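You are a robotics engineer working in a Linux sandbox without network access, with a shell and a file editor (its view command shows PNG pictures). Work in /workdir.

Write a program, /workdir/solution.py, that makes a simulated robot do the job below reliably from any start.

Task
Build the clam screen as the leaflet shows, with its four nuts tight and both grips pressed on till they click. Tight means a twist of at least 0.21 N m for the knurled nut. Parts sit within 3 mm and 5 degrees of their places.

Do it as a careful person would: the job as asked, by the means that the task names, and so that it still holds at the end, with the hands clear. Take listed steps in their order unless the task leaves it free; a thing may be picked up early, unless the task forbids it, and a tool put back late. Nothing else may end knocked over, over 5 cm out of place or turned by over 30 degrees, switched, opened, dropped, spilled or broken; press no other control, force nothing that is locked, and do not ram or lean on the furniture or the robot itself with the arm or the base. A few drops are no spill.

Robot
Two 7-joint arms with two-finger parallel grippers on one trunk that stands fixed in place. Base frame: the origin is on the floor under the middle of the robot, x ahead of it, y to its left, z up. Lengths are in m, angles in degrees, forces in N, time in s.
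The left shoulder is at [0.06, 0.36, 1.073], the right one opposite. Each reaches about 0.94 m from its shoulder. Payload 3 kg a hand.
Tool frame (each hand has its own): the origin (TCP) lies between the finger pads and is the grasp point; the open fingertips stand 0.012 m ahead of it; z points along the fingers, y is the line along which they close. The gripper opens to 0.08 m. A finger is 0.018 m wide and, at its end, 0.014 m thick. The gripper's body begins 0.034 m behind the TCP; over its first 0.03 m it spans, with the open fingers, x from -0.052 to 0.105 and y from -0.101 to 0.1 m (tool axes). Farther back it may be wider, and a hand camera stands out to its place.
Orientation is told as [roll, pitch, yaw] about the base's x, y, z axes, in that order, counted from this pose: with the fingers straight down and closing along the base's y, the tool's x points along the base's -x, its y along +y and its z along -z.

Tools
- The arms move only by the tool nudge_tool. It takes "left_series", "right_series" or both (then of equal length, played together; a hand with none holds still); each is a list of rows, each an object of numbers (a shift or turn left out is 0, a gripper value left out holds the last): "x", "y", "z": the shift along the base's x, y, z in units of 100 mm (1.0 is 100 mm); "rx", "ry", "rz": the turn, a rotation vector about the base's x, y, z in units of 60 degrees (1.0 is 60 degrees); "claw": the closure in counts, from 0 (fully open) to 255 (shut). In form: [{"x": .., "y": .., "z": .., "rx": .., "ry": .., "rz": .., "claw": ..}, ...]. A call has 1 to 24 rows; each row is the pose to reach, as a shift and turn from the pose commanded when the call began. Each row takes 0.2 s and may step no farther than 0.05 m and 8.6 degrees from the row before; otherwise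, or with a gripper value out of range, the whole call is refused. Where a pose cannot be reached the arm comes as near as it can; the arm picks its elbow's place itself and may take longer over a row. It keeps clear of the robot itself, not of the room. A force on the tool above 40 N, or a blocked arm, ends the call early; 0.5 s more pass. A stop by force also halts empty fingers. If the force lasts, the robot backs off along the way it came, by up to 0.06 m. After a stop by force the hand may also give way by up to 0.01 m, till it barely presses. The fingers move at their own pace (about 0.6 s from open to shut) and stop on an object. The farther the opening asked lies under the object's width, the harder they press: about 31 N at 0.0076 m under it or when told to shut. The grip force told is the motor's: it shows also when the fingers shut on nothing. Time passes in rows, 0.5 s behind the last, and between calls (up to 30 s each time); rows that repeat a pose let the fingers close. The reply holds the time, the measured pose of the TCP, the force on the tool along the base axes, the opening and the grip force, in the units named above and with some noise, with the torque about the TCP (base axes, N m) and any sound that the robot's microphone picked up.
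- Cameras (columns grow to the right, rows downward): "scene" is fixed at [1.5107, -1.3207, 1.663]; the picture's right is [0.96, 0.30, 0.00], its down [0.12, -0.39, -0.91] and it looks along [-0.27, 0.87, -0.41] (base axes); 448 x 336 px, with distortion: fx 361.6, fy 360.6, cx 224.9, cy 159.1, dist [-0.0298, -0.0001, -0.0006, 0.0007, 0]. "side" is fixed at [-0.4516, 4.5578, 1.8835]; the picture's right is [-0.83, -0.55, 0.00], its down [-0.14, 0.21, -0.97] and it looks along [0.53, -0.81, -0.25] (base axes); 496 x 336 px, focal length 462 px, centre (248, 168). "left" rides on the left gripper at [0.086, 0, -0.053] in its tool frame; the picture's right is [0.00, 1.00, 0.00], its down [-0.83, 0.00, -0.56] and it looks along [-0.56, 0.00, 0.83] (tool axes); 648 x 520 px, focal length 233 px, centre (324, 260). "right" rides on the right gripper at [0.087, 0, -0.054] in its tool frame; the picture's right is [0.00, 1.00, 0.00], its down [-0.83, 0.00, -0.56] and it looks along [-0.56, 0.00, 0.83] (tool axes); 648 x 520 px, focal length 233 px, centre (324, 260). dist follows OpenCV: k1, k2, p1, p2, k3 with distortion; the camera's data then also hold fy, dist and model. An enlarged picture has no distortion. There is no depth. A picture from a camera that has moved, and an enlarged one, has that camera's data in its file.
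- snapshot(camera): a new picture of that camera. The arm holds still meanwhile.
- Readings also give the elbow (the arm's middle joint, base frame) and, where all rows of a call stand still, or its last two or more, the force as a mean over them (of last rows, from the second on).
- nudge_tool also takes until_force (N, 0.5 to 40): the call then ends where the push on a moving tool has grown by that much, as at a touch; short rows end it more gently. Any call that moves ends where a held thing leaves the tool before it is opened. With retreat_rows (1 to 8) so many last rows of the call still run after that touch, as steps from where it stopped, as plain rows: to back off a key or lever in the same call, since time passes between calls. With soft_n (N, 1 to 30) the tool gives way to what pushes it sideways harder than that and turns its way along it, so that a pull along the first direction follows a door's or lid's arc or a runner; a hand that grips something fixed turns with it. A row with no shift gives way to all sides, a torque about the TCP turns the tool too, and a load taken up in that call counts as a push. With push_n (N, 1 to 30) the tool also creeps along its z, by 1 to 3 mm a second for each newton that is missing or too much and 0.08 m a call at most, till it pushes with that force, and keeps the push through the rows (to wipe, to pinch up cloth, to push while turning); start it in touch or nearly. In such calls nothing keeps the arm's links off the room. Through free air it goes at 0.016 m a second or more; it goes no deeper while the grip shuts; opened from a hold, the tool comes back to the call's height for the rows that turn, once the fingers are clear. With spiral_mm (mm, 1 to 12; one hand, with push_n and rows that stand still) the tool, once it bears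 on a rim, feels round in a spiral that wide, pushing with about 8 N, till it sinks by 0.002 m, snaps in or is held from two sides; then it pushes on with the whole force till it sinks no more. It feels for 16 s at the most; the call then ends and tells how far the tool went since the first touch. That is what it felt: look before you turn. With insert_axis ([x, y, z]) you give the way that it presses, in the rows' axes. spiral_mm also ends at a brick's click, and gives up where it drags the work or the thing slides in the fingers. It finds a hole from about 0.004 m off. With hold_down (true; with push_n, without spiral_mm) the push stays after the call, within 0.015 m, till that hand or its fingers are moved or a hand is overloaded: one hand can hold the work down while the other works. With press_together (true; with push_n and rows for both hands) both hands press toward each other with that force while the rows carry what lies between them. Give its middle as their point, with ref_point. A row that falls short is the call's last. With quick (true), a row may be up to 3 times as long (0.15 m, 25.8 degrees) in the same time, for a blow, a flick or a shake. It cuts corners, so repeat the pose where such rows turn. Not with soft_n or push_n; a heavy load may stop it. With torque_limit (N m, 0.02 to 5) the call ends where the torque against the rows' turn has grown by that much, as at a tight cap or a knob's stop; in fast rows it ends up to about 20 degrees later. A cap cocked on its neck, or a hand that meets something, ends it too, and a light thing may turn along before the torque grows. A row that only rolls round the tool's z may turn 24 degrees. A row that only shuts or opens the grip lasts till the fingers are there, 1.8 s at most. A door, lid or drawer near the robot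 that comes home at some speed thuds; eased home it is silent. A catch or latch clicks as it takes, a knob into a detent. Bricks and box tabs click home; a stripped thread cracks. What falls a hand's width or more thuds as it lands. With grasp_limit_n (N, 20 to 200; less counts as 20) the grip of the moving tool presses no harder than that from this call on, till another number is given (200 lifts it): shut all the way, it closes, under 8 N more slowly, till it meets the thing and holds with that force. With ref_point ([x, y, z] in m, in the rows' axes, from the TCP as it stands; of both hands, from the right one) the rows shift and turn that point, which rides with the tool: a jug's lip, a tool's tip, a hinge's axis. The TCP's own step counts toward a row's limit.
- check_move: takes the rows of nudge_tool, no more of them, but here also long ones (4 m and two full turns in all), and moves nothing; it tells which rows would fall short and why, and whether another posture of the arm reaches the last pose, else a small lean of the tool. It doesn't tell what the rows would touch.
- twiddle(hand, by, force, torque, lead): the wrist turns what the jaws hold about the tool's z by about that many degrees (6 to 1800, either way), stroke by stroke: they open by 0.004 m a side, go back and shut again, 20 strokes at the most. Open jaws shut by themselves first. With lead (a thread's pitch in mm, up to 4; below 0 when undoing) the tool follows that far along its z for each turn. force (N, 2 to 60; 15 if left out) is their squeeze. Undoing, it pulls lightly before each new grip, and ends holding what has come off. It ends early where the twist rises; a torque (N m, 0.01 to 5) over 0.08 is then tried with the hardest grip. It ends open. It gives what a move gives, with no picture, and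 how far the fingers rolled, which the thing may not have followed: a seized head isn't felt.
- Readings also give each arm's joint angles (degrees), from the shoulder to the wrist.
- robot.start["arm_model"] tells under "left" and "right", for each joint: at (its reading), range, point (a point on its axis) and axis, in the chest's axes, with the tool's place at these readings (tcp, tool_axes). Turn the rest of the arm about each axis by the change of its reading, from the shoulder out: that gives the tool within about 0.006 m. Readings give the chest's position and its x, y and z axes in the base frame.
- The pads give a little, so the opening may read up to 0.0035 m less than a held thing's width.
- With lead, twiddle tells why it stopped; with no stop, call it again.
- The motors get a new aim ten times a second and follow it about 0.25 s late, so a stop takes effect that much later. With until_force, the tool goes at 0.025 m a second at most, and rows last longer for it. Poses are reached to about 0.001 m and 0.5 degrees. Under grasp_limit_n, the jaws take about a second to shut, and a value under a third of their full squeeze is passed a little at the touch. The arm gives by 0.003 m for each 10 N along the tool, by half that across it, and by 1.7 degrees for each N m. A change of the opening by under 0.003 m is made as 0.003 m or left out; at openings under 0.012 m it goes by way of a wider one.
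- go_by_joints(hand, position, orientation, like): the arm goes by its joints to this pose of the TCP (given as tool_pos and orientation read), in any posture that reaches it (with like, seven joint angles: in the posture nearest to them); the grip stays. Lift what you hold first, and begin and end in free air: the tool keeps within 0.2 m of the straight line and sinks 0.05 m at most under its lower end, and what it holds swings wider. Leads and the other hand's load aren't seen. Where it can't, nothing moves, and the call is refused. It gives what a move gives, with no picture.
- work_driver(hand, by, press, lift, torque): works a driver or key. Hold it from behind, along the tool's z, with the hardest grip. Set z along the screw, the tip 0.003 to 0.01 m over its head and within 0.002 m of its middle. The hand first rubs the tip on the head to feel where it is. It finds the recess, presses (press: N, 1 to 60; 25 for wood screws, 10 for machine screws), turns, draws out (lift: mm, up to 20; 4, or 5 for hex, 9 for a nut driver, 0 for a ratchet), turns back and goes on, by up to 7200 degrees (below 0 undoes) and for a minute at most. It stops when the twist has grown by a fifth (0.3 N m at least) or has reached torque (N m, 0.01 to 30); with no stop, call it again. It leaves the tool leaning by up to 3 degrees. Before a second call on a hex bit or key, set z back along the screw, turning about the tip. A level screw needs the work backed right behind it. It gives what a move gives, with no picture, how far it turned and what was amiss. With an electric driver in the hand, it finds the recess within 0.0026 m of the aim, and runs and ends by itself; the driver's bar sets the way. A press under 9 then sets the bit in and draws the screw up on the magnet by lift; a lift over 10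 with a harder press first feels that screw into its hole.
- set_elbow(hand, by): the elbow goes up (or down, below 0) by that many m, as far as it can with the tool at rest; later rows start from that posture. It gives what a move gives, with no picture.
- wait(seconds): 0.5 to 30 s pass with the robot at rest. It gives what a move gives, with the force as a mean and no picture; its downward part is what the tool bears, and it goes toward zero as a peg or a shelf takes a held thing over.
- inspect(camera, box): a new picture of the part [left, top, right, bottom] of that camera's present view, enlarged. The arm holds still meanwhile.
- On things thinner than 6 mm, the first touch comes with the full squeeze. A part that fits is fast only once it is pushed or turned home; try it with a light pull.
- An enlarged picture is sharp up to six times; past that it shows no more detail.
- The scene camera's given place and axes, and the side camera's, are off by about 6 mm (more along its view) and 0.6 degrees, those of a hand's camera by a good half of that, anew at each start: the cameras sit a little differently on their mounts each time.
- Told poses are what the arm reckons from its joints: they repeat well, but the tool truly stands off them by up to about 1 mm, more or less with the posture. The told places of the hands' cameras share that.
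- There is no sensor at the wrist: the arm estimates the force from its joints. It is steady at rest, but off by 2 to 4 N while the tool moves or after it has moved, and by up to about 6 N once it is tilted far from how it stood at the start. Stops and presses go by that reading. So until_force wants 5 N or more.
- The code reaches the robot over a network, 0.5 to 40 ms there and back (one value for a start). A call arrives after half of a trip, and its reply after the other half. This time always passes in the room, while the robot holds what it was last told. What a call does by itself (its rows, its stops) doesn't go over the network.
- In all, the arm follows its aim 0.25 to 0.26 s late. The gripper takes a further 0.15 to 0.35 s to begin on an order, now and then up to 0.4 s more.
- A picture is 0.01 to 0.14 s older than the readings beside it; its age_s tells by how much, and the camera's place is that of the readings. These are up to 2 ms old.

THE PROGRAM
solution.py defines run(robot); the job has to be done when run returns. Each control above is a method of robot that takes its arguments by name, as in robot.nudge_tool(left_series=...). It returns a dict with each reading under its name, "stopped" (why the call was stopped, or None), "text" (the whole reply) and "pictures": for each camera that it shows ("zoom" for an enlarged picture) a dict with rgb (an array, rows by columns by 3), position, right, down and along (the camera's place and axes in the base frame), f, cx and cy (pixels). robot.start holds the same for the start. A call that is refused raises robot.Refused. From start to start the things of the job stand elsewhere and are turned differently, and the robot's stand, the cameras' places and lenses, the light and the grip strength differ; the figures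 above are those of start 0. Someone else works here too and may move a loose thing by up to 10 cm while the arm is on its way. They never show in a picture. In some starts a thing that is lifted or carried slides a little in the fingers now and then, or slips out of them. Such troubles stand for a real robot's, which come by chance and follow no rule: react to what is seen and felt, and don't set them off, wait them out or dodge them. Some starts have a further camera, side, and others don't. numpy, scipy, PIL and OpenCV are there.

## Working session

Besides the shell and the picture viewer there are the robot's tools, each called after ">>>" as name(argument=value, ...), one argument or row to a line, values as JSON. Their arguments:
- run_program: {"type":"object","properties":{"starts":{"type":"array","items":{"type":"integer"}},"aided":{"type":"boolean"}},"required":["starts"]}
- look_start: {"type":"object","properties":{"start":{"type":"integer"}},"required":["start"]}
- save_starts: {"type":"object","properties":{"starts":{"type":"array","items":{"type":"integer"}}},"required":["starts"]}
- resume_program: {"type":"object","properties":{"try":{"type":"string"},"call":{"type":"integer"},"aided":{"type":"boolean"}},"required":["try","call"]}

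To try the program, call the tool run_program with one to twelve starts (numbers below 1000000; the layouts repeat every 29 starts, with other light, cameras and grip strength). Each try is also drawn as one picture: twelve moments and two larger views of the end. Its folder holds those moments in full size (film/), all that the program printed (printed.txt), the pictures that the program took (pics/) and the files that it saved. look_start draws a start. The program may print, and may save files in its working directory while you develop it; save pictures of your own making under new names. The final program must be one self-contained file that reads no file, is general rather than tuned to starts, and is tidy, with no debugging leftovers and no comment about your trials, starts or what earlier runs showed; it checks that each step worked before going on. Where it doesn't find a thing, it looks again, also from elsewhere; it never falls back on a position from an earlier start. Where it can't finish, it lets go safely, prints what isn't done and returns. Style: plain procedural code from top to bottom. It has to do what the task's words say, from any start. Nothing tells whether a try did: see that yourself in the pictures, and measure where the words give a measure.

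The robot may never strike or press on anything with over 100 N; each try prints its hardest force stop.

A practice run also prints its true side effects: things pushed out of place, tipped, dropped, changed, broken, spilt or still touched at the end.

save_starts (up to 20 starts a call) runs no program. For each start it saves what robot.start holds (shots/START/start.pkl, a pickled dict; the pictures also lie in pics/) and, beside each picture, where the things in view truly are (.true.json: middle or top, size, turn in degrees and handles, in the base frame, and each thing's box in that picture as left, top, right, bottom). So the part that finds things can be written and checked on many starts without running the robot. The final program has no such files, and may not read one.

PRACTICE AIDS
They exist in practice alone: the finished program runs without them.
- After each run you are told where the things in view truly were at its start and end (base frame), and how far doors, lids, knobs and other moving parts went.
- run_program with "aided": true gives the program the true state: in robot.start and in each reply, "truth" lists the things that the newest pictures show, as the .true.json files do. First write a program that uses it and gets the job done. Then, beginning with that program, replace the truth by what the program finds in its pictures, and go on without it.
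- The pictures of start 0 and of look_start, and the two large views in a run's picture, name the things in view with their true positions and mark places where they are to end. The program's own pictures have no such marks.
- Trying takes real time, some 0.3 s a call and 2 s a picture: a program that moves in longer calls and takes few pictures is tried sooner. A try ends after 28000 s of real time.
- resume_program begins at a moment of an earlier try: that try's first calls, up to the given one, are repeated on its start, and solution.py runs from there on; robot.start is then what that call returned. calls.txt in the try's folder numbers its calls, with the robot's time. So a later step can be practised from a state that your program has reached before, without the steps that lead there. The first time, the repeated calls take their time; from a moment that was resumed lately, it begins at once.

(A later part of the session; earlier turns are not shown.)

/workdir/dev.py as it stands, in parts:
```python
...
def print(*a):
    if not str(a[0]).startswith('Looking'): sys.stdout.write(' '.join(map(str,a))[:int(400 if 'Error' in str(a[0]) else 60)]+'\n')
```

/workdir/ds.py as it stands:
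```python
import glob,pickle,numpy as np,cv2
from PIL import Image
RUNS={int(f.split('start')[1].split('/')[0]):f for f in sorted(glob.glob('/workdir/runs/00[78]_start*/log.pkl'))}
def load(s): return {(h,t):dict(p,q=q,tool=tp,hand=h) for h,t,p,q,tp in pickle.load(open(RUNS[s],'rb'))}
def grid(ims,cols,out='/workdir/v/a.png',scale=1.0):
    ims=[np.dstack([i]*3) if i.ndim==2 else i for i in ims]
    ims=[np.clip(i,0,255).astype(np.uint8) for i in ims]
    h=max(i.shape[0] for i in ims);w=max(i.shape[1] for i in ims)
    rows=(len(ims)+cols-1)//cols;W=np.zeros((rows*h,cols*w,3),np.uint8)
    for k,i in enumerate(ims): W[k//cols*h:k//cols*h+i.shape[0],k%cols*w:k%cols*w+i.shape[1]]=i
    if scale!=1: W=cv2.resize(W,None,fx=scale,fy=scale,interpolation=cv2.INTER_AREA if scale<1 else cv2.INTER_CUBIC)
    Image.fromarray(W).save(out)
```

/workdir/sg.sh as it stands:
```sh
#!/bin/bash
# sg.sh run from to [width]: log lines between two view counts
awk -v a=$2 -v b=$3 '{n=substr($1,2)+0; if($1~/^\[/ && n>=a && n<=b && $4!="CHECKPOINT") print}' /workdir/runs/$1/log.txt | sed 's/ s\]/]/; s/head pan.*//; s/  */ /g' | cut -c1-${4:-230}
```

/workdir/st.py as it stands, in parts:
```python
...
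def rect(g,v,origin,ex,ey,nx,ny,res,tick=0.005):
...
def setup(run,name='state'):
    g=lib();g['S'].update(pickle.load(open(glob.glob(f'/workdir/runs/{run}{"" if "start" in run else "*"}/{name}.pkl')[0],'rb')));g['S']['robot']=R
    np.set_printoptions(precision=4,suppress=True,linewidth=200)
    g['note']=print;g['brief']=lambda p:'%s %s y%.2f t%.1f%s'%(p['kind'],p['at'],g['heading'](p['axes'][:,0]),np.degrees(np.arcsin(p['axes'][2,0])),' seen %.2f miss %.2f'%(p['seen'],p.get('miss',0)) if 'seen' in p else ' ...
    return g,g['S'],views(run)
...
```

```bash
cd /workdir && sed -n '275,400p' src/60_plan.py; echo ------; sed -n 1,60p src/70_handle.py
```

```text
    """The cheapest (cost, hold, goal) that sets a part down at one of the goals."""
    pairs = [(hold, goal) for hold in holds for goal in goals]
    if not pairs:
        return np.inf, None, None
    poses = [tool_pose(dict(goal, at=goal['at'] + UP * 0.003), levelled(hold)) for hold, goal in pairs]
    cost = strain(hand, poses, top, holds[0]['width'] + 0.006) + [hold['cost'] + goal.get('cost', 0) for hold, goal in pairs]
    return cost.min(), *pairs[cost.argmin()]


def free_spots(part, mover, user, top, keep_out):
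    """Places to which one arm can move a small part, handy for the arm that will take it next, each with its cost."""
    radius = max(SIZE[part['kind']]) / 2
    gap = ndimage.distance_transform_edt(~((top > TABLE + 0.001) | keep_out | footprint(part, 0))) * CELL - radius
    inland = S['top'] - radius - 0.03 * (part['kind'] in FALLEN)
    reach = reach_from(user, GRID)
    cost = (100 * np.maximum(0.035 - gap, 0) + 50 * np.maximum(0.03 - inland, 0) + 30 * np.maximum(reach - 0.72, 0)
            + 10 * np.maximum(0.56 - reach, 0) + 2 * np.linalg.norm(GRID[..., :2] - part['at'][:2], axis=-1))
    cost[(gap < 0.008) | (inland < 0.008) | (reach > 0.78) | (reach_from(mover, GRID) > 0.85)] = np.inf
    spots = []
    while len(spots) < 14 and np.isfinite(cost.min()):
        cell = np.unravel_index(cost.argmin(), cost.shape)
        spots.append((GRID[cell], cost[cell]))
        cost[np.linalg.norm(GRID - GRID[cell], axis=-1) < 0.05] = np.inf
    return spots


def shift_goals(part, mover, user, top, keep_out):
    """Poses in which to set a small part down, each with its cost and with how the part will lie `after` that.

    A fallen nut is best tipped back as far as a hand can lean: an upturned one then stands on edge, any other upright.
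    """
    kind = part['kind']
    if kind == 'grip':
        turns = [(yaw, 0, min(abs(yaw), 100) / 50) for yaw in (0, 30, -30, 60, -60, 90, -90, 135, -135, 180)]
    else:
        turns = [(yaw, tipped, 0 if tipped else 8) for yaw in range(0, 360, 45) for tipped in {0, min(TILT[kind], 78)}]
    goals = []
    for spot, cost in free_spots(part, mover, user, top, keep_out):
        for yaw, tipped, extra in turns:
            lie = kind if not tipped else 'on edge' if kind == 'upturned' else 'nut'
            after = make_part(lie, *spot[:2], TABLE + rest_height(lie), bearing(user, spot) + yaw)
            goals.append(dict(kind=kind, at=at_height(spot, TABLE + rest_height(kind, tipped)), after=after, cost=cost + extra,
                              axes=after['axes'] @ turn([0, -math.radians(tipped), 0])))
    for lie in {goal['after']['kind'] for goal in goals} & {'grip', 'on edge'}:
        some = [goal for goal in goals if goal['after']['kind'] == lie]
        hold = min(holds_for(lie, True), key=lambda hold: hold['cost'])
        poses = [tool_pose(goal['after'], hold) for goal in some]
        for goal, cost in zip(some, strain(user, poses, ndimage.maximum_filter(top, 5), hold['opening'])):
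            goal['cost'] += min(cost, 5)
    return goals


------
# ---------------------------------------------------------------- getting about

def home(hand):
    return np.array([0.45, 0.42 * SIDE[hand], 1.05]), tool(90 * SIDE[hand])


def load_points(hand):
    """Points of the hand and of what it holds, in the tool's frame."""
    shapes = [BODY[::3], finger_points(0.08)]
    if S['hold'][hand]:
        length, width, height = SIZE[S['hold'][hand]['kind']]
        box = lattice((-length / 2, length / 2), (-width / 2, width / 2), (-height / 2, height / 2), step=0.03)
        shapes.append(placed(S['hold'][hand], box))
    return np.concatenate(shapes)


def route(hand, stations, step):
    poses, start = [], S['aim'][hand]
    for station in stations:
        if np.linalg.norm(station[0] - start[0]) > 1e-4 or not np.allclose(station[1], start[1], atol=1e-3):
            poses += path(hand, start, station, step)
            start = station
    return poses + [stations[-1]]


def travel(hand, point, axes, width=None):
    """Rises clear of the work, crosses over, drawing the arm in where it must, and comes down to the pose."""
    for other in SIDE:
        if other != hand and np.linalg.norm(point - home(hand)[0]) > 0.001:
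            park(other)
    shape = load_points(hand)
    tall = ndimage.maximum_filter(S['ground'], 15) > 0.9
    ends = [S['aim'][hand], (np.array(point, float), axes)]
    near_by = np.linalg.norm(ends[0][0] - ends[1][0]) < 0.15 and angle_between(ends[0][1], ends[1][1]) < 15
    safe = (0.812 if built('grip') else 0.79) + (0.02 if S['hold'][hand] else 0)
    for pull in (0, 0.05, 0.1, 0.15, 0.2):
        inward = [towards(bearing(hand, p)) * (0 if near_by else np.clip(reach_from(hand, p) - 0.76 + 2 * pull, 0, 0.1 + pull))
                  for p, _ in ends]
        gates = [(p - shift, r) for (p, r), shift in zip(ends, inward)]
        swept = np.array([p + shape @ r.T for p, r in path(hand, *gates, 0.02)])
        if not tall[cell_of(swept)].any():
            break
    level = safe + max(-(shape @ r.T)[:, 2].min() for _, r in path(hand, *gates, 1) + ends)
    stations = [(at_height(p, max(p[2], level)), r) for p, r in (ends[0], *gates, ends[1])] + ends[1:]
    stopped = play({hand: route(hand, stations, 0.03 if S['hold'][hand] else 0.045)}, width)['stopped']
    if stopped:
        raise Trouble(stopped)
    settle(hand)


def park(hand):
    """Takes the hand home, by the joints where its posture is in the way."""
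    if np.linalg.norm(S['aim'][hand][0] - home(hand)[0]) < 0.01:
        return
    try:
        travel(hand, *home(hand))
    except Trouble:
        if pose(hand)[0][2] < 0.81 or not repose(hand, *home(hand)):
            raise
    if np.abs(postures(hand, [home(hand)])[0][0] - reading(hand, 'joint angles')).max() > 25:
```

```bash
cd /workdir && ls runs | tail -15; ./sg.sh 047_start662 88 152 260
```

```text
044_start651
045_start653
046_start657
047_start660
047_start661
047_start662
047_start663
047_start664
047_start665
047_start666
047_start667
047_start668
047_start669
047_start670
047_start671
[88 c331 592s] held red [ 0.7328 -0.0734 0.7994] y101.43 t-0.0 seen 1.00 miss 0.11 shift [ 0.03 -0.1 0.72] [-0. 0.1 -0.02]
[88 c331 592s] carried red E0,0,2 y-0 t1 w 0.0215 28.0
[88 c331 592s] frame frame [ 0.6498 -0.0914 0.73 ] y102.04 t0.0 seen 0.70 miss 1.00 E1,1,0 y-0 t0
[88 c333 595s] entry l [ 0.7221 -0.0245 0.7952] off [-0.1 0.1 0.2] F [-0.3, 0.5, -1.5] T [0.06, -0.01, 0.08] w 0.0215 28.2 
[88 c336 606s] felt 10.1 [2. 1. 0.3] False
[88 c337 608s] down -0.5 [ 0.4 -0.2 1.1] False
[89 c340 611s] seated red 1 0.97 0.9
[91 c344 617s] flat 2 red [ 0.7327 -0.0721 0.7596] y101.87 t-0.3 seen 0.97 miss 0.54 [-0.2 -1.5]
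[91 c344 617s] plan 2.551 left red [0.7682 0.1637 0.7353] y3.68 t0.1 seen 0.94 miss 0.61 red [ 0.5667 -0.1091 0.7605] y102.04 t0.0 [ 0. -0. 0.]
[94 c350 623s] take left red [0.7682 0.1637 0.7353] y3.68 t0.1 seen 0.94 miss 0.61 -> red [0.7674 0.1631 0.7362] y3.69 t0.4 seen 0.90 miss 0.61 E1,1,-0 y0 t0 hold [-0.05 0. 0.009] 0.036 2.534
[94 c353 628s] gripped l [0.8171 0.167 0.7459] off [-0.2 0.7 0.4] F [-1.0, -0.9, 0.7] T [0.21, -0.16, 0.04] w 0.0215 27.9 
[94 c355 632s] !! nudge_tool stopped in row 4 (left hand): the held thing left the tool; the commanded pose is now the measured one
[94 c355 632s] TROUBLE stopped in row 4 (left hand): the held thing left the tool; the commanded pose is now the measured one travel < hover < put_in < fill < work_on < build
[98 c367 654s] seated red 4 0.00 0.0
[98 c367 654s] lie {'nut': '1.000', 'leaning': '0.960', 'on edge': '0.918', 'upturned': '0.905'} 0.72
[98 c367 654s] lie {'nut': '0.983', 'leaning': '0.959', 'on edge': '0.952', 'upturned': '1.000'} 0.72
[98 c367 654s] lie {'nut': '1.000', 'leaning': '0.981', 'on edge': '0.994', 'upturned': '0.946'} 0.72
[98 c367 654s] lie {'nut': '1.000', 'leaning': '0.991', 'on edge': '0.988', 'upturned': '0.998'} 0.72
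[98 c367 654s] stock frame [ 0.6497 -0.091 0.7299] y101.84 t-0.1 seen 0.83 miss 1.17 re up nu nu nu gr gr ['E2,-1,0 y-0 t90', 'E1,5,0 y-24 t0', 'X', 'E-0,1,0 t0', 'X', 'E-1,-0,0 y-61 t88', 'E-1,1,0 y-82 t88']
[98 c367 654s] shift right 2.178 upturned [ 0.636 -0.624 0.7351] y-69.62 t78.0 on edge
[101 c374 675s] lie {'nut': '1.000', 'leaning': '0.949', 'on edge': '0.870', 'upturned': '0.934'} 0.72
[101 c374 675s] take right upturned [ 0.6351 -0.5608 0.729 ] y-0.00 t0.0 seen 0.84 miss 0.00 -> nut [ 0.636 -0.5558 0.729 ] y0.00 t-0.0 seen 1.00 miss 0.37 E-0,-0,0 t0 hold [-0.0061 0. 0.0055] 0.042 1.871
[101 c374 675s] plan 2.535 left red [0.7663 0.1768 0.7426] y2.15 t-0.1 seen 0.57 miss 1.98 red [ 0.5665 -0.1084 0.7604] y-78.16 t-0.1 [-0. 0. 0.]
[104 c382 690s] take left red [0.7663 0.1768 0.7426] y2.15 t-0.1 seen 0.57 miss 1.98 -> red [0.7693 0.1693 0.7387] y1.90 t0.3 seen 0.46 miss 1.09 E-1,7,4 y0 t90 hold [-0.066 0. 0.009] 0.036 2.526
[104 c385 696s] gripped l [0.7033 0.1674 0.7474] off [ 0. 0.2 -0.1] F [1.1, 0.2, -0.1] T [0.02, 0.13, 0.04] w 0.009 28 
[104 c385 696s] TROUBLE the fingers do not hold the clamp strip check_hold < take < fill < work_on < build
[104 c388 702s] set l [0.7031 0.1668 0.7484] off [-0.2 -0.7 0.4] F [-0.1, 0.4, 0.2] T [0.03, 0.1, -0.01] w 0.009 28.2 
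[108 c402 729s] seated red 4 0.00 0.0
[108 c402 729s] lie {'nut': '1.000', 'leaning': '0.956', 'on edge': '0.905', 'upturned': '0.885'} 0.72
[108 c402 729s] lie {'nut': '1.000', 'leaning': '0.983', 'on edge': '0.996', 'upturned': '0.946'} 0.72
[108 c402 729s] lie {'nut': '0.987', 'leaning': '0.943', 'on edge': '0.943', 'upturned': '1.000'} 0.72
[108 c402 729s] lie {'nut': '0.980', 'leaning': '0.935', 'on edge': '0.929', 'upturned': '1.000'} 0.72
[108 c402 729s] stock frame [ 0.6496 -0.0911 0.7297] y101.89 t-0.1 seen 0.77 miss 1.31 re up up nu nu gr gr ['E1,1,-3 y-0 t90', 'E1,5,0 y-24 t0', 'X', 'E-0,0,0 t0', 'X', 'E-2,-1,0 y-62 t88', 'E-1,1,0 y-82 t88']
[108 c402 729s] shift right 2.179 upturned [ 0.636 -0.624 0.7351] y-69.62 t78.0 on edge
[111 c409 751s] lie {'nut': '1.000', 'leaning': '0.949', 'on edge': '0.870', 'upturned': '0.930'} 0.72
[111 c409 751s] take right upturned [ 0.6354 -0.5609 0.729 ] y0.00 t0.0 seen 0.85 miss 0.00 -> nut [ 0.6357 -0.5558 0.729 ] y0.00 t-0.0 seen 1.00 miss 0.33 E0,-0,-0 t0 hold [-0.0061 0. 0.0055] 0.042 1.872
[111 c409 751s] shift right 2.058 upturned [ 0.63 -0.622 0.7351] y-69.69 t78.0 on edge
[114 c416 766s] lie {'nut': '1.000', 'leaning': '0.950', 'on edge': '0.845', 'upturned': '0.912'} 0.72
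[114 c416 766s] take right upturned [ 0.5754 -0.5837 0.729 ] y0.00 t0.0 seen 0.85 miss 0.00 -> nut [ 0.5762 -0.5787 0.729 ] y-0.00 t0.0 seen 1.00 miss 0.31 X hold [-0.0061 0. 0.0055] 0.042 1.745
[114 c416 766s] plan 3.028 left red [0.7669 0.1685 0.746 ] y2.19 t0.0 seen 0.51 miss 2.19 red [ 0.5664 -0.1085 0.7602] y-78.11 t-0.1 [ 0. -0. 0.]
[117 c425 785s] take left red [0.7669 0.1685 0.746 ] y2.19 t0.0 seen 0.51 miss 2.19 -> red [0.7704 0.163 0.7387] y2.01 t0.3 seen 0.46 miss 0.58 E-2,7,4 y-0 t90 hold [-0.0825 0. 0.009 ] 0.036 3.025
[117 c428 790s] gripped l [0.6881 0.1593 0.7471] off [ 0.2 -0.8 -0.2] F [-0.4, 0.7, 1.2] T [-0.11, -0.09, -0.04] w 0.009 28.3 
[117 c428 790s] TROUBLE the fingers do not hold the clamp strip check_hold < take < fill < work_on < build
[117 c431 796s] set l [0.6881 0.1595 0.7478] off [0. 0.2 0.3] F [-0.1, 1.6, -1.3] T [-0.07, 0.11, 0.02] w 0.009 28.2 
[121 c446 824s] seated red 4 0.00 0.0
[121 c446 824s] lie {'nut': '1.000', 'leaning': '0.999', 'on edge': '0.966', 'upturned': '0.888'} 0.72
[121 c446 824s] lie {'nut': '1.000', 'leaning': '0.949', 'on edge': '0.930', 'upturned': '0.836'} 0.72
[121 c446 824s] lie {'nut': '0.952', 'leaning': '0.979', 'on edge': '1.000', 'upturned': '0.915'} 0.72
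[121 c446 824s] stock frame [ 0.6497 -0.0909 0.7301] y101.83 t0.0 seen 0.79 miss 1.41 re nu on nu gr gr ['E2,0,1 y-0 t90', 'E1,0,0 t0', 'X', 'E-0,0,0 t0', 'E-1,-0,-0 y-61 t88', 'E-0,0,0 y-83 t88']
[121 c446 824s] shift right 3.93 on edge [ 0.59 -0.6 0.7302] y65.64 t78.0 nut
[124 c454 847s] lie {'nut': '1.000', 'leaning': '0.900', 'on edge': '0.895', 'upturned': '0.864'} 0.72
[124 c454 847s] take right on edge [ 0.5336 -0.4748 0.7335] y136.00 t0.0 seen 0.76 miss 0.00 -> nut [ 0.5304 -0.4748 0.729 ] y136.00 t-0.0 seen 0.89 miss 1.10 X hold [-0.0032 0. 0.0064] 0.042 3.619
[124 c454 847s] plan 3.041 left red [0.7662 0.1628 0.7425] y2.26 t-0.0 seen 0.74 miss 1.37 red [ 0.5665 -0.1084 0.7606] y101.83 t0.0 [ 0. -10. 0.]
[127 c463 867s] take left red [0.7662 0.1628 0.7425] y2.26 t-0.0 seen 0.74 miss 1.37 -> red [0.7696 0.1566 0.7354] y2.43 t-3.7 seen 0.42 miss 1.18 E-2,6,8 y-0 t90 hold [-0.0668 0. -0.0012] 0.036 3.02
[127 c463 867s] TROUBLE a clamp strip is not where it was seen take < fill < work_on < build
[131 c475 890s] seated red 4 0.00 0.0
[131 c475 890s] lie {'nut': '1.000', 'leaning': '0.937', 'on edge': '0.908', 'upturned': '0.857'} 0.72
[131 c475 890s] lie {'nut': '1.000', 'leaning': '0.995', 'on edge': '0.964', 'upturned': '0.977'} 0.72
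[131 c475 890s] lie {'nut': '0.998', 'leaning': '1.000', 'on edge': '0.974', 'upturned': '0.999'} 0.72
[131 c475 890s] lie {'nut': '0.968', 'leaning': '0.968', 'on edge': '1.000', 'upturned': '0.965'} 0.72
[131 c475 890s] stock frame [ 0.6493 -0.0907 0.7301] y101.84 t-0.0 seen 0.77 miss 1.50 re le nu nu on gr gr ['E2,-0,-0 y-0 t90', 'X', 'E1,-1,0 t0', 'E0,-0,0 t0', 'X', 'E0,0,0 y-83 t88', 'E-1,-0,-0 y-62 t88']
[131 c475 890s] shift right 4.857 leaning [ 0.626 -0.622 0.729] y65.16 t41.0 nut
[134 c483 911s] lie {'nut': '1.000', 'leaning': '0.962', 'on edge': '0.894', 'upturned': '0.920'} 0.72
[134 c483 911s] take right leaning [ 0.5754 -0.5801 0.7311] y64.00 t0.0 seen 0.87 miss 0.00 -> nut [ 0.5764 -0.5787 0.729 ] y64.00 t0.0 seen 1.00 miss 0.36 X hold [0.0037 0. 0.0074] 0.042 4.698
[134 c483 911s] shift right 3.999 on edge [ 0.624 -0.62 0.7302] y65.25 t78.0 nut
[137 c490 924s] lie {'nut': '1.000', 'leaning': '0.899', 'on edge': '0.888', 'upturned': '0.869'} 0.72
[137 c490 924s] take right on edge [ 0.534 -0.4738 0.7335] y136.00 t0.0 seen 0.76 miss 0.00 -> nut [ 0.5302 -0.475 0.729 ] y136.00 t-0.0 seen 0.83 miss 1.11 X hold [-0.0032 0. 0.0064] 0.042 3.6
[137 c490 924s] plan 3.628 left red [0.7657 0.1633 0.7432] y2.39 t0.1 seen 0.82 miss 1.19 red [ 0.5661 -0.1082 0.7606] y101.84 t-0.0 [ 0. -10. 0.]
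[140 c499 941s] take left red [0.7657 0.1633 0.7432] y2.39 t0.1 seen 0.82 miss 1.19 -> red [0.7679 0.156 0.7367] y2.50 t0.1 seen 0.50 miss 0.91 E0,7,6 y-1 t90 hold [-0.083 0. -0.0041] 0.036 3.615
[140 c502 947s] gripped l [0.8505 0.1594 0.747 ] off [ 0.2 -0.2 -0.2] F [0.9, 0.6, -0.8] T [0.05, 0.14, -0.16] w 0.009 27.9 
[140 c502 947s] TROUBLE the fingers do not hold the clamp strip check_hold < take < fill < work_on < build
[140 c505 953s] set l [0.8506 0.1595 0.7474] off [ 0.1 0.1 -0.1] F [-0.2, -0.3, -0.8] T [0.21, 0.14, 0.05] w 0.009 27.9 
[144 c520 980s] seated red 4 0.00 0.0
[144 c520 980s] lie {'nut': '1.000', 'leaning': '0.957', 'on edge': '0.913', 'upturned': '0.897'} 0.72
[144 c520 980s] lie {'nut': '0.980', 'leaning': '0.939', 'on edge': '0.931', 'upturned': '1.000'} 0.72
[144 c520 980s] lie {'nut': '1.000', 'leaning': '0.988', 'on edge': '0.988', 'upturned': '0.990'} 0.72
[144 c520 980s] lie {'nut': '1.000', 'leaning': '0.981', 'on edge': '0.995', 'upturned': '0.945'} 0.72
[144 c520 980s] stock frame [ 0.6498 -0.091 0.7298] y101.85 t-0.1 seen 0.85 miss 1.10 re up nu nu nu gr gr ['E3,0,-1 y-0 t90', 'E-0,5,0 y-24 t0', 'X', 'E-0,0,0 t0', 'X', 'E-1,-0,0 y-61 t88', 'E-1,2,0 y-82 t88']
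[144 c520 980s] shift right 2.181 upturned [ 0.636 -0.624 0.7351] y-69.62 t78.0 on edge
[147 c527 1001s] lie {'nut': '1.000', 'leaning': '0.953', 'on edge': '0.871', 'upturned': '0.933'} 0.72
[147 c527 1001s] take right upturned [ 0.6362 -0.5606 0.729 ] y-0.00 t0.0 seen 0.84 miss 0.00 -> nut [ 0.6358 -0.5557 0.729 ] y0.00 t-0.0 seen 0.97 miss 0.52 E0,-0,-0 t0 hold [-0.0061 0. 0.0055] 0.042 1.874
[147 c527 1001s] plan 3.095 left red [0.7662 0.1566 0.7441] y2.24 t0.3 seen 0.66 miss 1.73 red [ 0.5666 -0.1084 0.7603] y-78.15 t-0.1 [ 0. -0. 0.]
[150 c536 1017s] take left red [0.7662 0.1566 0.7441] y2.24 t0.3 seen 0.66 miss 1.73 -> red [0.7699 0.1498 0.7371] y2.02 t1.4 seen 0.45 miss 1.16 E-1,7,6 y-0 t90 hold [-0.066 0. 0.009] 0.036 3.085
[150 c536 1017s] TROUBLE a clamp strip is not where it was seen take < fill < work_on < build
[150 c538 1023s] END
```

```bash
cd /workdir && ./sg.sh 047_start663 120 137 260; echo; ./sg.sh 047_start667 116 127 260; echo; ./sg.sh 047_start670 110 121 260; ls runs/047_start662 | head; ls runs/047_start662/pics | sed -n '95,110p'
```

```text
[120 c618 1689s] twists 33.1 [False, False, False, False, True, True, True] []
[120 c619 1691s] plan 4.029 left grip [0.768 0.492 0.7325] y10.56 t0.0 grip [0.6266 0.085 0.778 ] y74.14 t-90.0 [ 5. -25. 0.]
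[122 c624 1698s] take left grip [0.768 0.492 0.7325] y10.56 t0.0 -> grip [0.7682 0.4944 0.732 ] y10.61 t-0.9 seen 0.97 miss 0.61 other 1.95 E-0,-0,-0 y80 t88 hold [-0.0076 0. 0.0098] 0.039 2.27
[122 c627 1704s] gripped l [0.7581 0.4927 0.7385] off [0.6 0.3 0.7] F [0.2, 0.7, 0.4] T [0.16, -0.08, -0.1] w 0.0235 33.1 
[123 c631 1712s] carried grip E1,-0,1 y-79 t1 w 0.0235 32.8
[124 c633 1713s] carried grip E0,-0,1 y-48 t1 w 0.0235 33.2
[124 c633 1713s] frame frame [ 0.6507 -0.052 0.73 ] y100.20 t-0.0 seen 0.99 miss 0.34 E0,1,0 y-0 t0
[124 c635 1716s] entry l [0.6251 0.0895 0.8052] off [-0.1 0. 0.2] F [-2.9, 0.5, 0.2] T [0.18, -0.04, 0.06] w 0.0235 33 
[124 c637 1722s] felt 17.3 [-6.5 0.8 -1. ] False
[124 c638 1723s] down 8.4 [-3. -0.4 -0.4] False
[126 c647 1738s] frame frame [ 0.6509 -0.0508 0.73 ] y100.38 t-0.0 seen 0.99 miss 0.30 E0,-0,0 y-0 t0
[126 c650 1744s] touch -0.3 stopped in row 13 (left hand): the force on the tool changed by as much as was asked; the commanded pose now lies on the row's line, as far along as the tool got 
[126 c651 1747s] !! nudge_tool heard: snap
[126 c651 1747s] pressed -1.6 [-7.7 5.4 24.6]
[126 c652 1748s] settle left [ -0.5 -0. -12. ] 0.2
[126 c653 1749s] plan 3.799 right grip [ 0.738 -0.562 0.7325] y13.41 t0.0 grip [ 0.6757 -0.1866 0.778 ] y128.07 t-90.0 [ 6. -24. 0.]
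[128 c658 1757s] take right grip [ 0.738 -0.562 0.7325] y13.41 t0.0 -> grip [ 0.7396 -0.5615 0.732 ] y13.26 t-0.9 seen 0.97 miss 0.59 other 2.07 E-1,1,0 y34 t88 hold [-0.0076 0. 0.0098] 0.039 2.208
[128 c661 1763s] gripped r [ 0.7285 -0.5635 0.7381] off [-0.5 0.5 0.2] F [-2.0, -0.9, 1.6] T [-0.25, -0.18, 0.24] w 0.0232 33 
[128 c663 1767s] !! nudge_tool heard: thud
[128 c663 1767s] !! nudge_tool stopped in row 13 (right hand): the held thing left the tool; the commanded pose is now the measured one
[128 c663 1767s] TROUBLE stopped in row 13 (right hand): the held thing left the tool; the commanded pose is now the measured one travel < hover < put_in < fill < work_on < build
[132 c675 1791s] seated grip [0. 0. 0.]
[132 c675 1791s] stock frame [ 0.6507 -0.0508 0.7306] y100.22 t-0.1 seen 0.77 miss 1.10 gr ['E-1,1,-0 y86 t88']
[132 c675 1791s] TROUBLE the hands cannot get at a grip fill < work_on < build
[136 c687 1818s] seated grip [0. 0. 0.]
[136 c687 1818s] stock frame [ 0.6507 -0.0507 0.7301] y100.22 t-0.1 seen 0.79 miss 1.09 gr ['E4,12,0 y83 t88']
[136 c687 1818s] TROUBLE the hands cannot get at a grip fill < work_on < build

[117 c518 1221s] lie {'nut': '1.000', 'leaning': '0.957', 'on edge': '0.937', 'upturned': '0.901'} 0.72
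[117 c518 1221s] take left nut [0.616 0.3266 0.729 ] y0.00 t0.0 seen 0.87 miss 0.00 -> nut [0.6156 0.3261 0.729 ] y-0.00 t0.0 seen 1.00 miss 0.30 E0,-0,-0 t0 hold [0. 0. 0.0055] 0.042 1.705
[117 c521 1227s] gripped l [0.6156 0.3261 0.734 ] off [ 0. 0. -0.5] F [-1.3, -1.1, 2.0] T [0.17, -0.03, 0.11] w 0.0269 25.7 
[118 c524 1232s] nut depth 5.5
[118 c524 1232s] carried nut E0,1,1 t0 w 0.0269 25.8
[119 c526 1233s] nut depth 5.0
[119 c526 1233s] carried nut E0,0,1 t0 w 0.0269 26.3
[119 c526 1233s] frame frame [ 0.6664 -0.021 0.73 ] y90.62 t-0.0 seen 0.96 miss 0.18 E2,-0,0 y0 t0
[119 c528 1236s] entry l [0.5804 0.1135 0.7941] off [ 0.4 0.4 -0.4] F [-2.5, -0.3, 0.7] T [0.09, -0.28, 0.1] w 0.0269 26.1 
[119 c530 1242s] felt 8.2 [-1.9 -0.6 -0.8] False
[119 c531 1243s] down 5.5 [-0.4 -2. 0.5] True
[119 c534 1311s] twiddle l [0.5796 0.1126 0.7825] off [0. 0. 0.] F [-1.4, -1.2, 0.5] T [0.33, -0.17, 0.05] w 0.0419 0 fingers rolled: 1180.0 | strokes: 7
[119 c537 1376s] twiddle l [0.5786 0.1119 0.784 ] off [0. 0. 0.] F [-2.0, -1.1, 0.6] T [0.21, -0.17, -0.02] w 0.0428 0 fingers rolled: 960.0 | strokes: 6
[119 c540 1391s] twiddle l [0.5785 0.1126 0.7848] off [0. 0. 0.] F [-1.8, -1.3, -0.3] T [0.2, -0.2, -0.05] w 0.0419 0.1 the twist at the wrist rose to the torque asked for fingers rolled: 11.0 | strokes: 2
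[120 c570 1442s] twists 25.9 [False, False, False, False, True, True, True] [29.0]
[120 c571 1443s] plan 2.251 right nut [ 0.6132 -0.2691 0.729 ] y-0.00 t0.0 seen 0.88 miss 0.00 nut [ 0.5829 -0.1569 0.774 ] y30.62 t-0.0 [ 0. -0. 0.]
[122 c576 1450s] lie {'nut': '1.000', 'leaning': '0.946', 'on edge': '0.933', 'upturned': '0.889'} 0.72
[122 c576 1450s] take right nut [ 0.6132 -0.2691 0.729 ] y-0.00 t0.0 seen 0.88 miss 0.00 -> nut [ 0.6136 -0.2694 0.729 ] y0.00 t-0.0 seen 1.00 miss 0.37 X hold [0. 0. 0.0055] 0.042 1.712
[122 c579 1456s] gripped r [ 0.6139 -0.2688 0.7349] off [0.3 0.6 0.4] F [1.2, -1.7, 1.5] T [0.19, 0.04, 0.02] w 0.0274 26.1 
[122 c581 1458s] !! nudge_tool stopped in row 3 (right hand): the held thing left the tool; the commanded pose is now the measured one
[122 c581 1458s] TROUBLE stopped in row 3 (right hand): the held thing left the tool; the commanded pose is now the measured one travel < hover < put_in < fill < work_on < build
[122 c582 1460s] !! wait heard: thud, thud, thud, thud
[126 c592 1479s] seated nut [0. 0. 0. 0.]
[126 c592 1479s] stock frame [ 0.6657 -0.0206 0.73 ] y91.02 t-0.1 seen 0.87 miss 0.67 gr gr ['E-0,-1,-0 y82 t88', 'E0,1,0 y62 t88']
[126 c592 1479s] TROUBLE a nut is not in sight fill < work_on < build

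[111 c461 984s] lie {'nut': '1.000', 'leaning': '0.937', 'on edge': '0.930', 'upturned': '0.896'} 0.72
[111 c461 984s] take right nut [ 0.614 -0.608 0.729] y155.88 t0.0 -> nut [ 0.6142 -0.6086 0.729 ] y155.88 t-0.0 seen 1.00 miss 0.38 X hold [0. 0. 0.0055] 0.042 1.836
[111 c464 990s] gripped r [ 0.6145 -0.6089 0.7345] off [ 0.3 -0.3 0. ] F [0.5, 0.6, -1.9] T [-0.05, -0.25, -0.15] w 0.0269 23.9 
[112 c467 996s] nut depth 6.0
[112 c467 996s] carried nut X w 0.0269 23.3
[113 c469 997s] nut depth 5.0
[113 c469 997s] carried nut X w 0.0269 23.9
[113 c469 997s] frame frame [ 0.6724 -0.1004 0.73 ] y89.38 t-0.0 seen 0.98 miss 0.53 E-0,0,0 y-0 t0
[113 c471 999s] entry r [ 0.756 -0.2365 0.7941] off [ 0.1 -0.2 -0.4] F [0.0, -1.5, -1.2] T [0.24, -0.22, -0.21] w 0.0269 24.4 
[113 c473 1005s] felt 8.2 [-2.7 -0.5 -1.8] False
[113 c474 1006s] down 5.7 [-0.6 -0.6 -1.6] True
[113 c477 1070s] twiddle r [ 0.7553 -0.2362 0.7831] off [0. 0. 0.] F [-1.2, 0.1, -0.5] T [0.04, -0.37, -0.21] w 0.042 0.1 fingers rolled: 960.0 | strokes: 6
[113 c480 1134s] twiddle r [ 0.7556 -0.2366 0.7827] off [0. 0. 0.] F [0.8, 0.2, -1.1] T [0.04, -0.09, -0.35] w 0.043 0 fingers rolled: 960.0 | strokes: 6
[113 c483 1171s] twiddle r [ 0.7552 -0.2368 0.7847] off [0. 0. 0.] F [0.0, -0.9, -0.4] T [0.13, -0.3, -0.22] w 0.0416 0.1 the twist at the wrist rose to the torque asked for fingers rolled: 244.0 | strokes: 4
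[114 c512 1216s] twists 23.4 [False, False, False, False, True, True, True] []
[114 c513 1218s] plan 2.813 left nut [0.6212 0.3031 0.729 ] y0.00 t0.0 seen 0.84 miss 0.00 nut [0.5888 0.0355 0.774 ] y-170.62 t-0.0 [ 0. -0. 0.]
[116 c518 1225s] lie {'nut': '1.000', 'leaning': '0.952', 'on edge': '0.934', 'upturned': '0.903'} 0.72
[116 c518 1225s] take left nut [0.6212 0.3031 0.729 ] y0.00 t0.0 seen 0.84 miss 0.00 -> nut [0.6206 0.3034 0.729 ] y0.00 t0.0 seen 1.00 miss 0.29 E0,-0,0 t0 hold [0. 0. 0.0055] 0.042 1.72
[116 c521 1231s] gripped l [0.6207 0.3028 0.7345] off [ 0.1 -0.6 0. ] F [-0.3, -0.4, 2.4] T [-0.13, 0.09, 0.19] w 0.0269 23.9 
[116 c523 1234s] !! nudge_tool stopped in row 5 (left hand): the held thing left the tool; the commanded pose is now the measured one
[116 c523 1234s] TROUBLE stopped in row 5 (left hand): the held thing left the tool; the commanded pose is now the measured one travel < hover < put_in < fill < work_on < build
[116 c524 1236s] !! wait heard: thud, thud
[120 c534 1255s] seated nut [0. 0. 0. 0.]
[120 c534 1255s] lie {'nut': '1.000', 'leaning': '0.984', 'on edge': '0.985', 'upturned': '0.993'} 0.72
[120 c534 1255s] stock frame [ 0.672 -0.0999 0.7319] y89.39 t-0.0 seen 0.84 miss 0.95 nu gr gr ['X', 'E-1,-0,0 y-80 t88', 'E-2,1,0 y79 t88']
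[120 c534 1255s] plan 4.842 right nut [ 0.6641 -0.6502 0.729 ] y0.00 t0.0 seen 0.82 miss 0.00 nut [0.5884 0.036 0.7759] y-130.61 t-0.0 [ 0. -0. 0.]
bar.pkl
blue.pkl
calls.txt
film
film.png
log.txt
pics
printed.txt
solution.py
state.pkl
188_left.json
188_left.png
190_left.json
190_left.png
200_left.json
200_left.png
202_left.json
202_left.png
204_left.json
204_left.png
209_right.json
209_right.png
211_right.json
211_right.png
217_right.json
217_right.png
```

```bash
cd /workdir && cat dev.py st.py ed.py mk.sh fin.sh e11.py
```

```text
import pickle,sys,traceback
_LOGF=open('log.txt','w'); _VIEWS=[]; _T={'truth':[],'n':0}
np.set_printoptions(precision=4,suppress=True,linewidth=250)
_NAME={'lodged':'knurled nut','leaning':'knurled nut','on edge':'knurled nut','upturned':'knurled nut','tipped':'notched strip','frame':'screen frame','blue':'notched strip','red':'clamp strip','bar':'screen bar','nut':'knurled nut','grip':'hand grip'}
def note(*a):
    _LOGF.write('[%d c%d %.0fs] '%(len(_VIEWS),_T['n'],S['reading']['time_s'])+' '.join('%.4g'%x if isinstance(x,float) else str(x) for x in a)+'\n'); _LOGF.flush()
def watch(name,r):
    _T['n']+=1
    if name=='snapshot': _T['truth']=r.get('truth') or []
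    if r.get('stopped') and not any(k in r['stopped'] for k in ('as much as was asked','torque asked','left the','torque grew','twist')): note('!! STOP',[f.name for f in traceback.extract_stack()[-6:-3]],r['stopped'][:200])
    for l in r['text'].splitlines():
        if l.startswith('heard') or 'left the' in l or 'slip' in l: note('!!',name,l[:200])
def where():
    return ' < '.join(f.name for f in traceback.extract_tb(sys.exc_info()[2])[:0:-1])
def errors(p):
    c=[t for t in _T['truth'] if t['name']==_NAME[p['kind']]]
    if not c: return '-'
    t=min(c,key=lambda t:np.linalg.norm(t['centre']-p['at']));e=(np.array(t['centre'])-p['at'])*1000
    if p['kind']=='frame': e[2]=0
    if np.abs(e).max()>40: return 'X'
    dy=wrap(t['yaw']+(90 if p['kind']=='bar' else 0)-heading(p['axes'][:,0]),180)
    return 'E%.0f,%.0f,%.0f'%tuple(e)+('' if p['kind']=='nut' else ' y%.0f'%dy)+' t%d'%t['tilt']
def extra(r):
    std=('time_s','left_','right_','chest','left joints','right joints','truth','stopped')
    return ' | '.join(l for l in r['text'].split('\n') if not l.startswith(std))[:260]
def show(h,tag=''):
    r=S['reading']; d=(pose(h)[0]-S['aim'][h][0])*1000
    note(tag,h[0],pose(h)[0],'off',d.round(1),'F',r[h+'_contact_force'],'T',r[h+'_wrist_torque'],'w',r[h+'_gripper_width'],r[h+'_grasp_force'],(r['stopped'] or '')[:90],extra(r))
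def brief(p):
    return '%s %s y%.2f t%.1f%s'%(p['kind'],p['at'],heading(p['axes'][:,0]),np.degrees(np.arcsin(np.clip(p['axes'][2,0],-1,1))),' seen %.2f miss %.2f'%(p['seen'],p.get('miss',0)) if 'seen' in p else '')+(' other %.2f'%p['other'] if 'other' in p else '')
def keep(v):
    v={k:x for k,x in v.items() if k not in('layers','rgb')}|{'png':cv2.imencode('.png',v['rgb'],[cv2.IMWRITE_PNG_COMPRESSION,1])[1],'truth':_T['truth'],'held':S['hold'][v['hand']],'frame':S.get('frame'),'filled':[s['filled'] for s in S['seats']]}
    _VIEWS.append(v)
def dump(name='state'):
    pickle.dump({k:v for k,v in S.items() if k!='robot'},open(name+'.pkl','wb'))
def checkpoint(name):
    note('CHECKPOINT',name); dump(name)
def restore(robot,path):
    S.update(pickle.load(open(path,'rb'))); S['robot']=robot; S['reading']=robot.start if 'left_tool_pos' in robot.start else S['reading']
def guarded(f):
    def run(robot):
        try: f(robot)
        except Exception: note(traceback.format_exc()); print(traceback.format_exc()[-300:])
        finally: note('END'); dump(); pickle.dump(_VIEWS,open('views.pkl','wb'))
    return run
def print(*a):
    if not str(a[0]).startswith('Looking'): sys.stdout.write(' '.join(map(str,a))[:int(400 if 'Error' in str(a[0]) else 60)]+'\n')
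import pickle,glob,numpy as np,cv2,os
from ds import grid
def lib():
    g={}
    exec(''.join(open(f).read() for f in sorted(glob.glob('/workdir/src/*.py'))),g); return g
def state(run):
    return pickle.load(open(glob.glob(f'/workdir/runs/{run}{"" if "start" in run else "*"}/state.pkl')[0],'rb'))
def rect(g,v,origin,ex,ey,nx,ny,res,tick=0.005):
    a=(np.arange(nx)-nx/2+.5)*res;b=(np.arange(ny)-ny/2+.5)*res
    P=np.array(origin)+a[None,:,None]*np.array(ex)-b[:,None,None]*np.array(ey)
    im=g['sample'](v,v['rgb'],P).copy()
    im=np.clip(255*(im/255.)**0.8,0,255).astype(np.uint8)
    for i in range(-100,101):
        for j in range(-100,101):
            x=int(nx/2+i*tick/res);y=int(ny/2-j*tick/res)
            if 0<=x<nx and 0<=y<ny: im[y,x]=(0,255,0);
            if i==0 and j==0: cv2.drawMarker(im,(x,y),(255,0,0),cv2.MARKER_CROSS,9)
    return im
def views(run):
    V=pickle.load(open(glob.glob(f'/workdir/runs/{run}{"" if "start" in run else "*"}/views.pkl')[0],'rb'))
    class L(list):
        def __getitem__(s,i):
            if isinstance(i,slice): return [s[k] for k in range(*i.indices(len(s)))]
            v=list.__getitem__(s,i);return dict(v,rgb=cv2.imdecode(v['png'],1),layers={})
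    return L(V)
class R: start=pickle.load(open('/workdir/shots/0/start.pkl','rb'))
def setup(run,name='state'):
    g=lib();g['S'].update(pickle.load(open(glob.glob(f'/workdir/runs/{run}{"" if "start" in run else "*"}/{name}.pkl')[0],'rb')));g['S']['robot']=R
    np.set_printoptions(precision=4,suppress=True,linewidth=200)
    g['note']=print;g['brief']=lambda p:'%s %s y%.2f t%.1f%s'%(p['kind'],p['at'],g['heading'](p['axes'][:,0]),np.degrees(np.arcsin(p['axes'][2,0])),' seen %.2f miss %.2f'%(p['seen'],p.get('miss',0)) if 'seen' in p else '')
    return g,g['S'],views(run)
def overlay(g,v,part,rims=None,span=0.0015,z=2,im=None):
    im=cv2.resize(v['rgb'],None,fx=z,fy=z,interpolation=cv2.INTER_CUBIC) if im is None else im
    for rim,m in rims or [(g['rim_of'](part['kind']),(g['MATERIAL'][part['kind']],))]:
        l,e,n,gr,mass=g['edge_marks'](v,g['layer'](v,m),part,rim,span)
        for a,b,c in zip(g['project'](v,g['placed'](part,l))*z,g['project'](v,e)*z,mass):
            cv2.circle(im,tuple(int(x) for x in a),3,(0,255,0),1)
            if c>0.3: cv2.circle(im,tuple(int(x) for x in b),1,(255,255,0),-1)
    return im
def inhand(g,v,hold):
    p,a=v['tool'];return dict(hold,at=p+a@hold['at'],axes=a@hold['axes'])
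def sub(f,a,b,n=1):
    f='/workdir/src/'+f if not f.startswith('/') else f
    import glob; f=glob.glob(f+'*')[0]
    s=open(f).read(); assert s.count(a)>=1,(f,a); assert n==0 or s.count(a)==n,(f,a,s.count(a)); open(f,'w').write(s.replace(a,b))
def func(f,name,new):
    import glob,re; f=glob.glob('/workdir/src/'+f+'*')[0]; s=open(f).read()
    i=s.index('def '+name+'('); m=re.search(r'\n\n\n',s[i:]); j=i+m.end() if m else len(s)
    open(f,'w').write(s[:i]+(new.strip('\n')+'\n\n\n' if new.strip() else '')+s[j:])
def add(f,new):
    import glob; f=glob.glob('/workdir/src/'+f+'*')[0]; open(f,'a').write(new.strip('\n')+'\n\n\n')
#!/bin/bash
cd /workdir; cat src/*.py dev.py "$@" > solution.py; python3 -m py_compile solution.py
#!/bin/bash
cd /workdir; cat src/*.py | grep -v '#D$' | python3 -c "import sys; print(sys.stdin.read().rstrip())" > solution.py; python3 -m py_compile solution.py
python3 - <<'P'
import ast,re
s=open('/workdir/solution.py').read(); t=ast.parse(s)
names=[n.name for n in t.body if isinstance(n,ast.FunctionDef)]+[x.id for n in t.body if isinstance(n,ast.Assign) for x in n.targets if isinstance(x,ast.Name)]
print('unused',[n for n in names if len(re.findall(r'\b%s\b'%n,s))<2 and n!='run'])
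import builtins
glob=set(names)|{'Trouble'}|{a.asname or a.name for n in t.body if isinstance(n,(ast.Import,ast.ImportFrom)) for a in n.names}
for f in [n for n in t.body if isinstance(n,ast.FunctionDef)]:
    st={n.id for n in ast.walk(f) if isinstance(n,ast.Name) and isinstance(n.ctx,ast.Store)}|{n.arg for n in ast.walk(f) if isinstance(n,ast.arg)}|{n.name for n in ast.walk(f) if isinstance(n,(ast.FunctionDef,ast.ExceptHandler)) and n is not f and n.name}
    ld={n.id for n in ast.walk(f) if isinstance(n,ast.Name) and isinstance(n.ctx,ast.Load)}
    if ld-st-glob-set(dir(builtins)): print('undefined',f.name,ld-st-glob-set(dir(builtins)))
    if st-ld-{'_'}: print('never read',f.name,st-ld-{'_'})
    if st&set(names): print('shadows',f.name,st&set(names))
print(len(s.splitlines()),'lines, longest',max(map(len,s.splitlines())))
P
import glob
def top_view(tag):
    try:
        h='left' if S['frame']['at'][1]>0 else 'right'
        travel(h,*eye_pose(at_height(S['frame']['at'],0.75),tool(0,35),0.24),0.08); v=look(h); note('TOP',tag)
    except Trouble as t: note('TROUBLE top',t)
def on(): return [p for p in loose(*TILT) if footprint(S['frame'],0.005)[cell_of(p['at'])]]
def recover():
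    for k in range(3):
        try:
            free_hands(); take_stock(survey_views((0,-0.03,-0.055,0.03)[k%4]))
            note('LOOSE',[brief(p) for p in loose(*TILT)]); checkpoint('again%d'%k); moved=0
            for nut in on():
                for i in range(4):
                    if not any(p is nut for p in S['loose']): moved+=1; note('MOVED'); break
                    right_nut(nut)
                else: note('STUCK',brief(nut),errors(nut))
            if not moved: break
        except (Trouble,S['robot'].Refused) as t:
            note('TROUBLE',t,where())
    free_hands(); top_view('end')
    print('done',len(loose(*TILT)),len(on()))
def _exp(robot):
    fs=glob.glob('/workdir/runs/039*/dropped.pkl')+glob.glob('/workdir/runs/039_start651/red.pkl')
    f=min(fs,key=lambda f:abs(pickle.load(open(f,'rb'))['reading']['time_s']-robot.start['time_s']))
    st=robot.start; restore(robot,f); note('RESTORED',f)
    if 'arm_model' not in st: st.update({k:v for k,v in pickle.load(open('/workdir/shots/0/start.pkl','rb')).items() if k in('arm_model',)})
    if 'red.pkl' in f:
        S['seats'][10]['fast']=False
        for _ in range(4):
            if S['seats'][10]['fast']: break
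            work_on(S['seats'][10])
        top_view('end')
    else: recover()
run=guarded(_exp)
```

```bash
cd /workdir && cat > t61.py <<'E'
from st import *
g,S,V=setup('047_start663')
print([g['brief'](p) for p in S['loose']])
for i in range(128,132): 
    v=V[i]; print(i,v['hand'],v['tool'][0],[(t['name'],np.round(t['centre'],3),t['yaw'],t['tilt']) for t in v['truth'] if 'grip' in t['name'] or 'rack' in t['name']])
ims=[]
for i in (128,129,130,131):
    v=V[i]
    if v['hand']=='right': ims.append(rect(g,v,(0.823,-0.413,0.732),(0,-1,0),(1,0,0),400,400,0.0007,0.05))
cv2.imwrite('v/a.png',np.hstack(ims)[...,::-1])
t=S['top']>0
print(g['GRID'][t][:,:2].min(0),g['GRID'][t][:,:2].max(0))
E
python3 t61.py; cat runs/047_start667/calls.txt | sed -n '579,583p' | cut -c1-300; tail -5 runs/047_start667/printed.txt
```

```text
['grip [ 0.824  -0.4147  0.7323] y63.93 t-0.1 seen 0.59 miss 2.05']
128 left [ 0.6004 -0.0303  1.0448] [('hand grip', array([ 0.823, -0.413,  0.732]), -31.0, 88), ('hand grip', array([0.626, 0.085, 0.77 ]), 107.0, 0)]
129 left [0.6001 0.3104 1.0443] [('hand grip', array([ 0.823, -0.413,  0.732]), -31.0, 88), ('hand grip', array([0.626, 0.085, 0.77 ]), 107.0, 0)]
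130 right [0.6    0.0301 1.0446] [('hand grip', array([ 0.823, -0.413,  0.732]), -31.0, 88), ('hand grip', array([0.626, 0.085, 0.77 ]), 107.0, 0)]
131 right [ 0.6    -0.3102  1.0455] [('hand grip', array([ 0.823, -0.413,  0.732]), -31.0, 88), ('hand grip', array([0.626, 0.085, 0.77 ]), 107.0, 0)]
[ 0.518 -0.648] [1.042 0.548]
579 1455.8 s nudge_tool
580 1457.5 s nudge_tool
581 1458.5 s nudge_tool
582 1460.0 s wait
583 1462.4 s nudge_tool
Not in place or not fast: nut, grip, grip.
```

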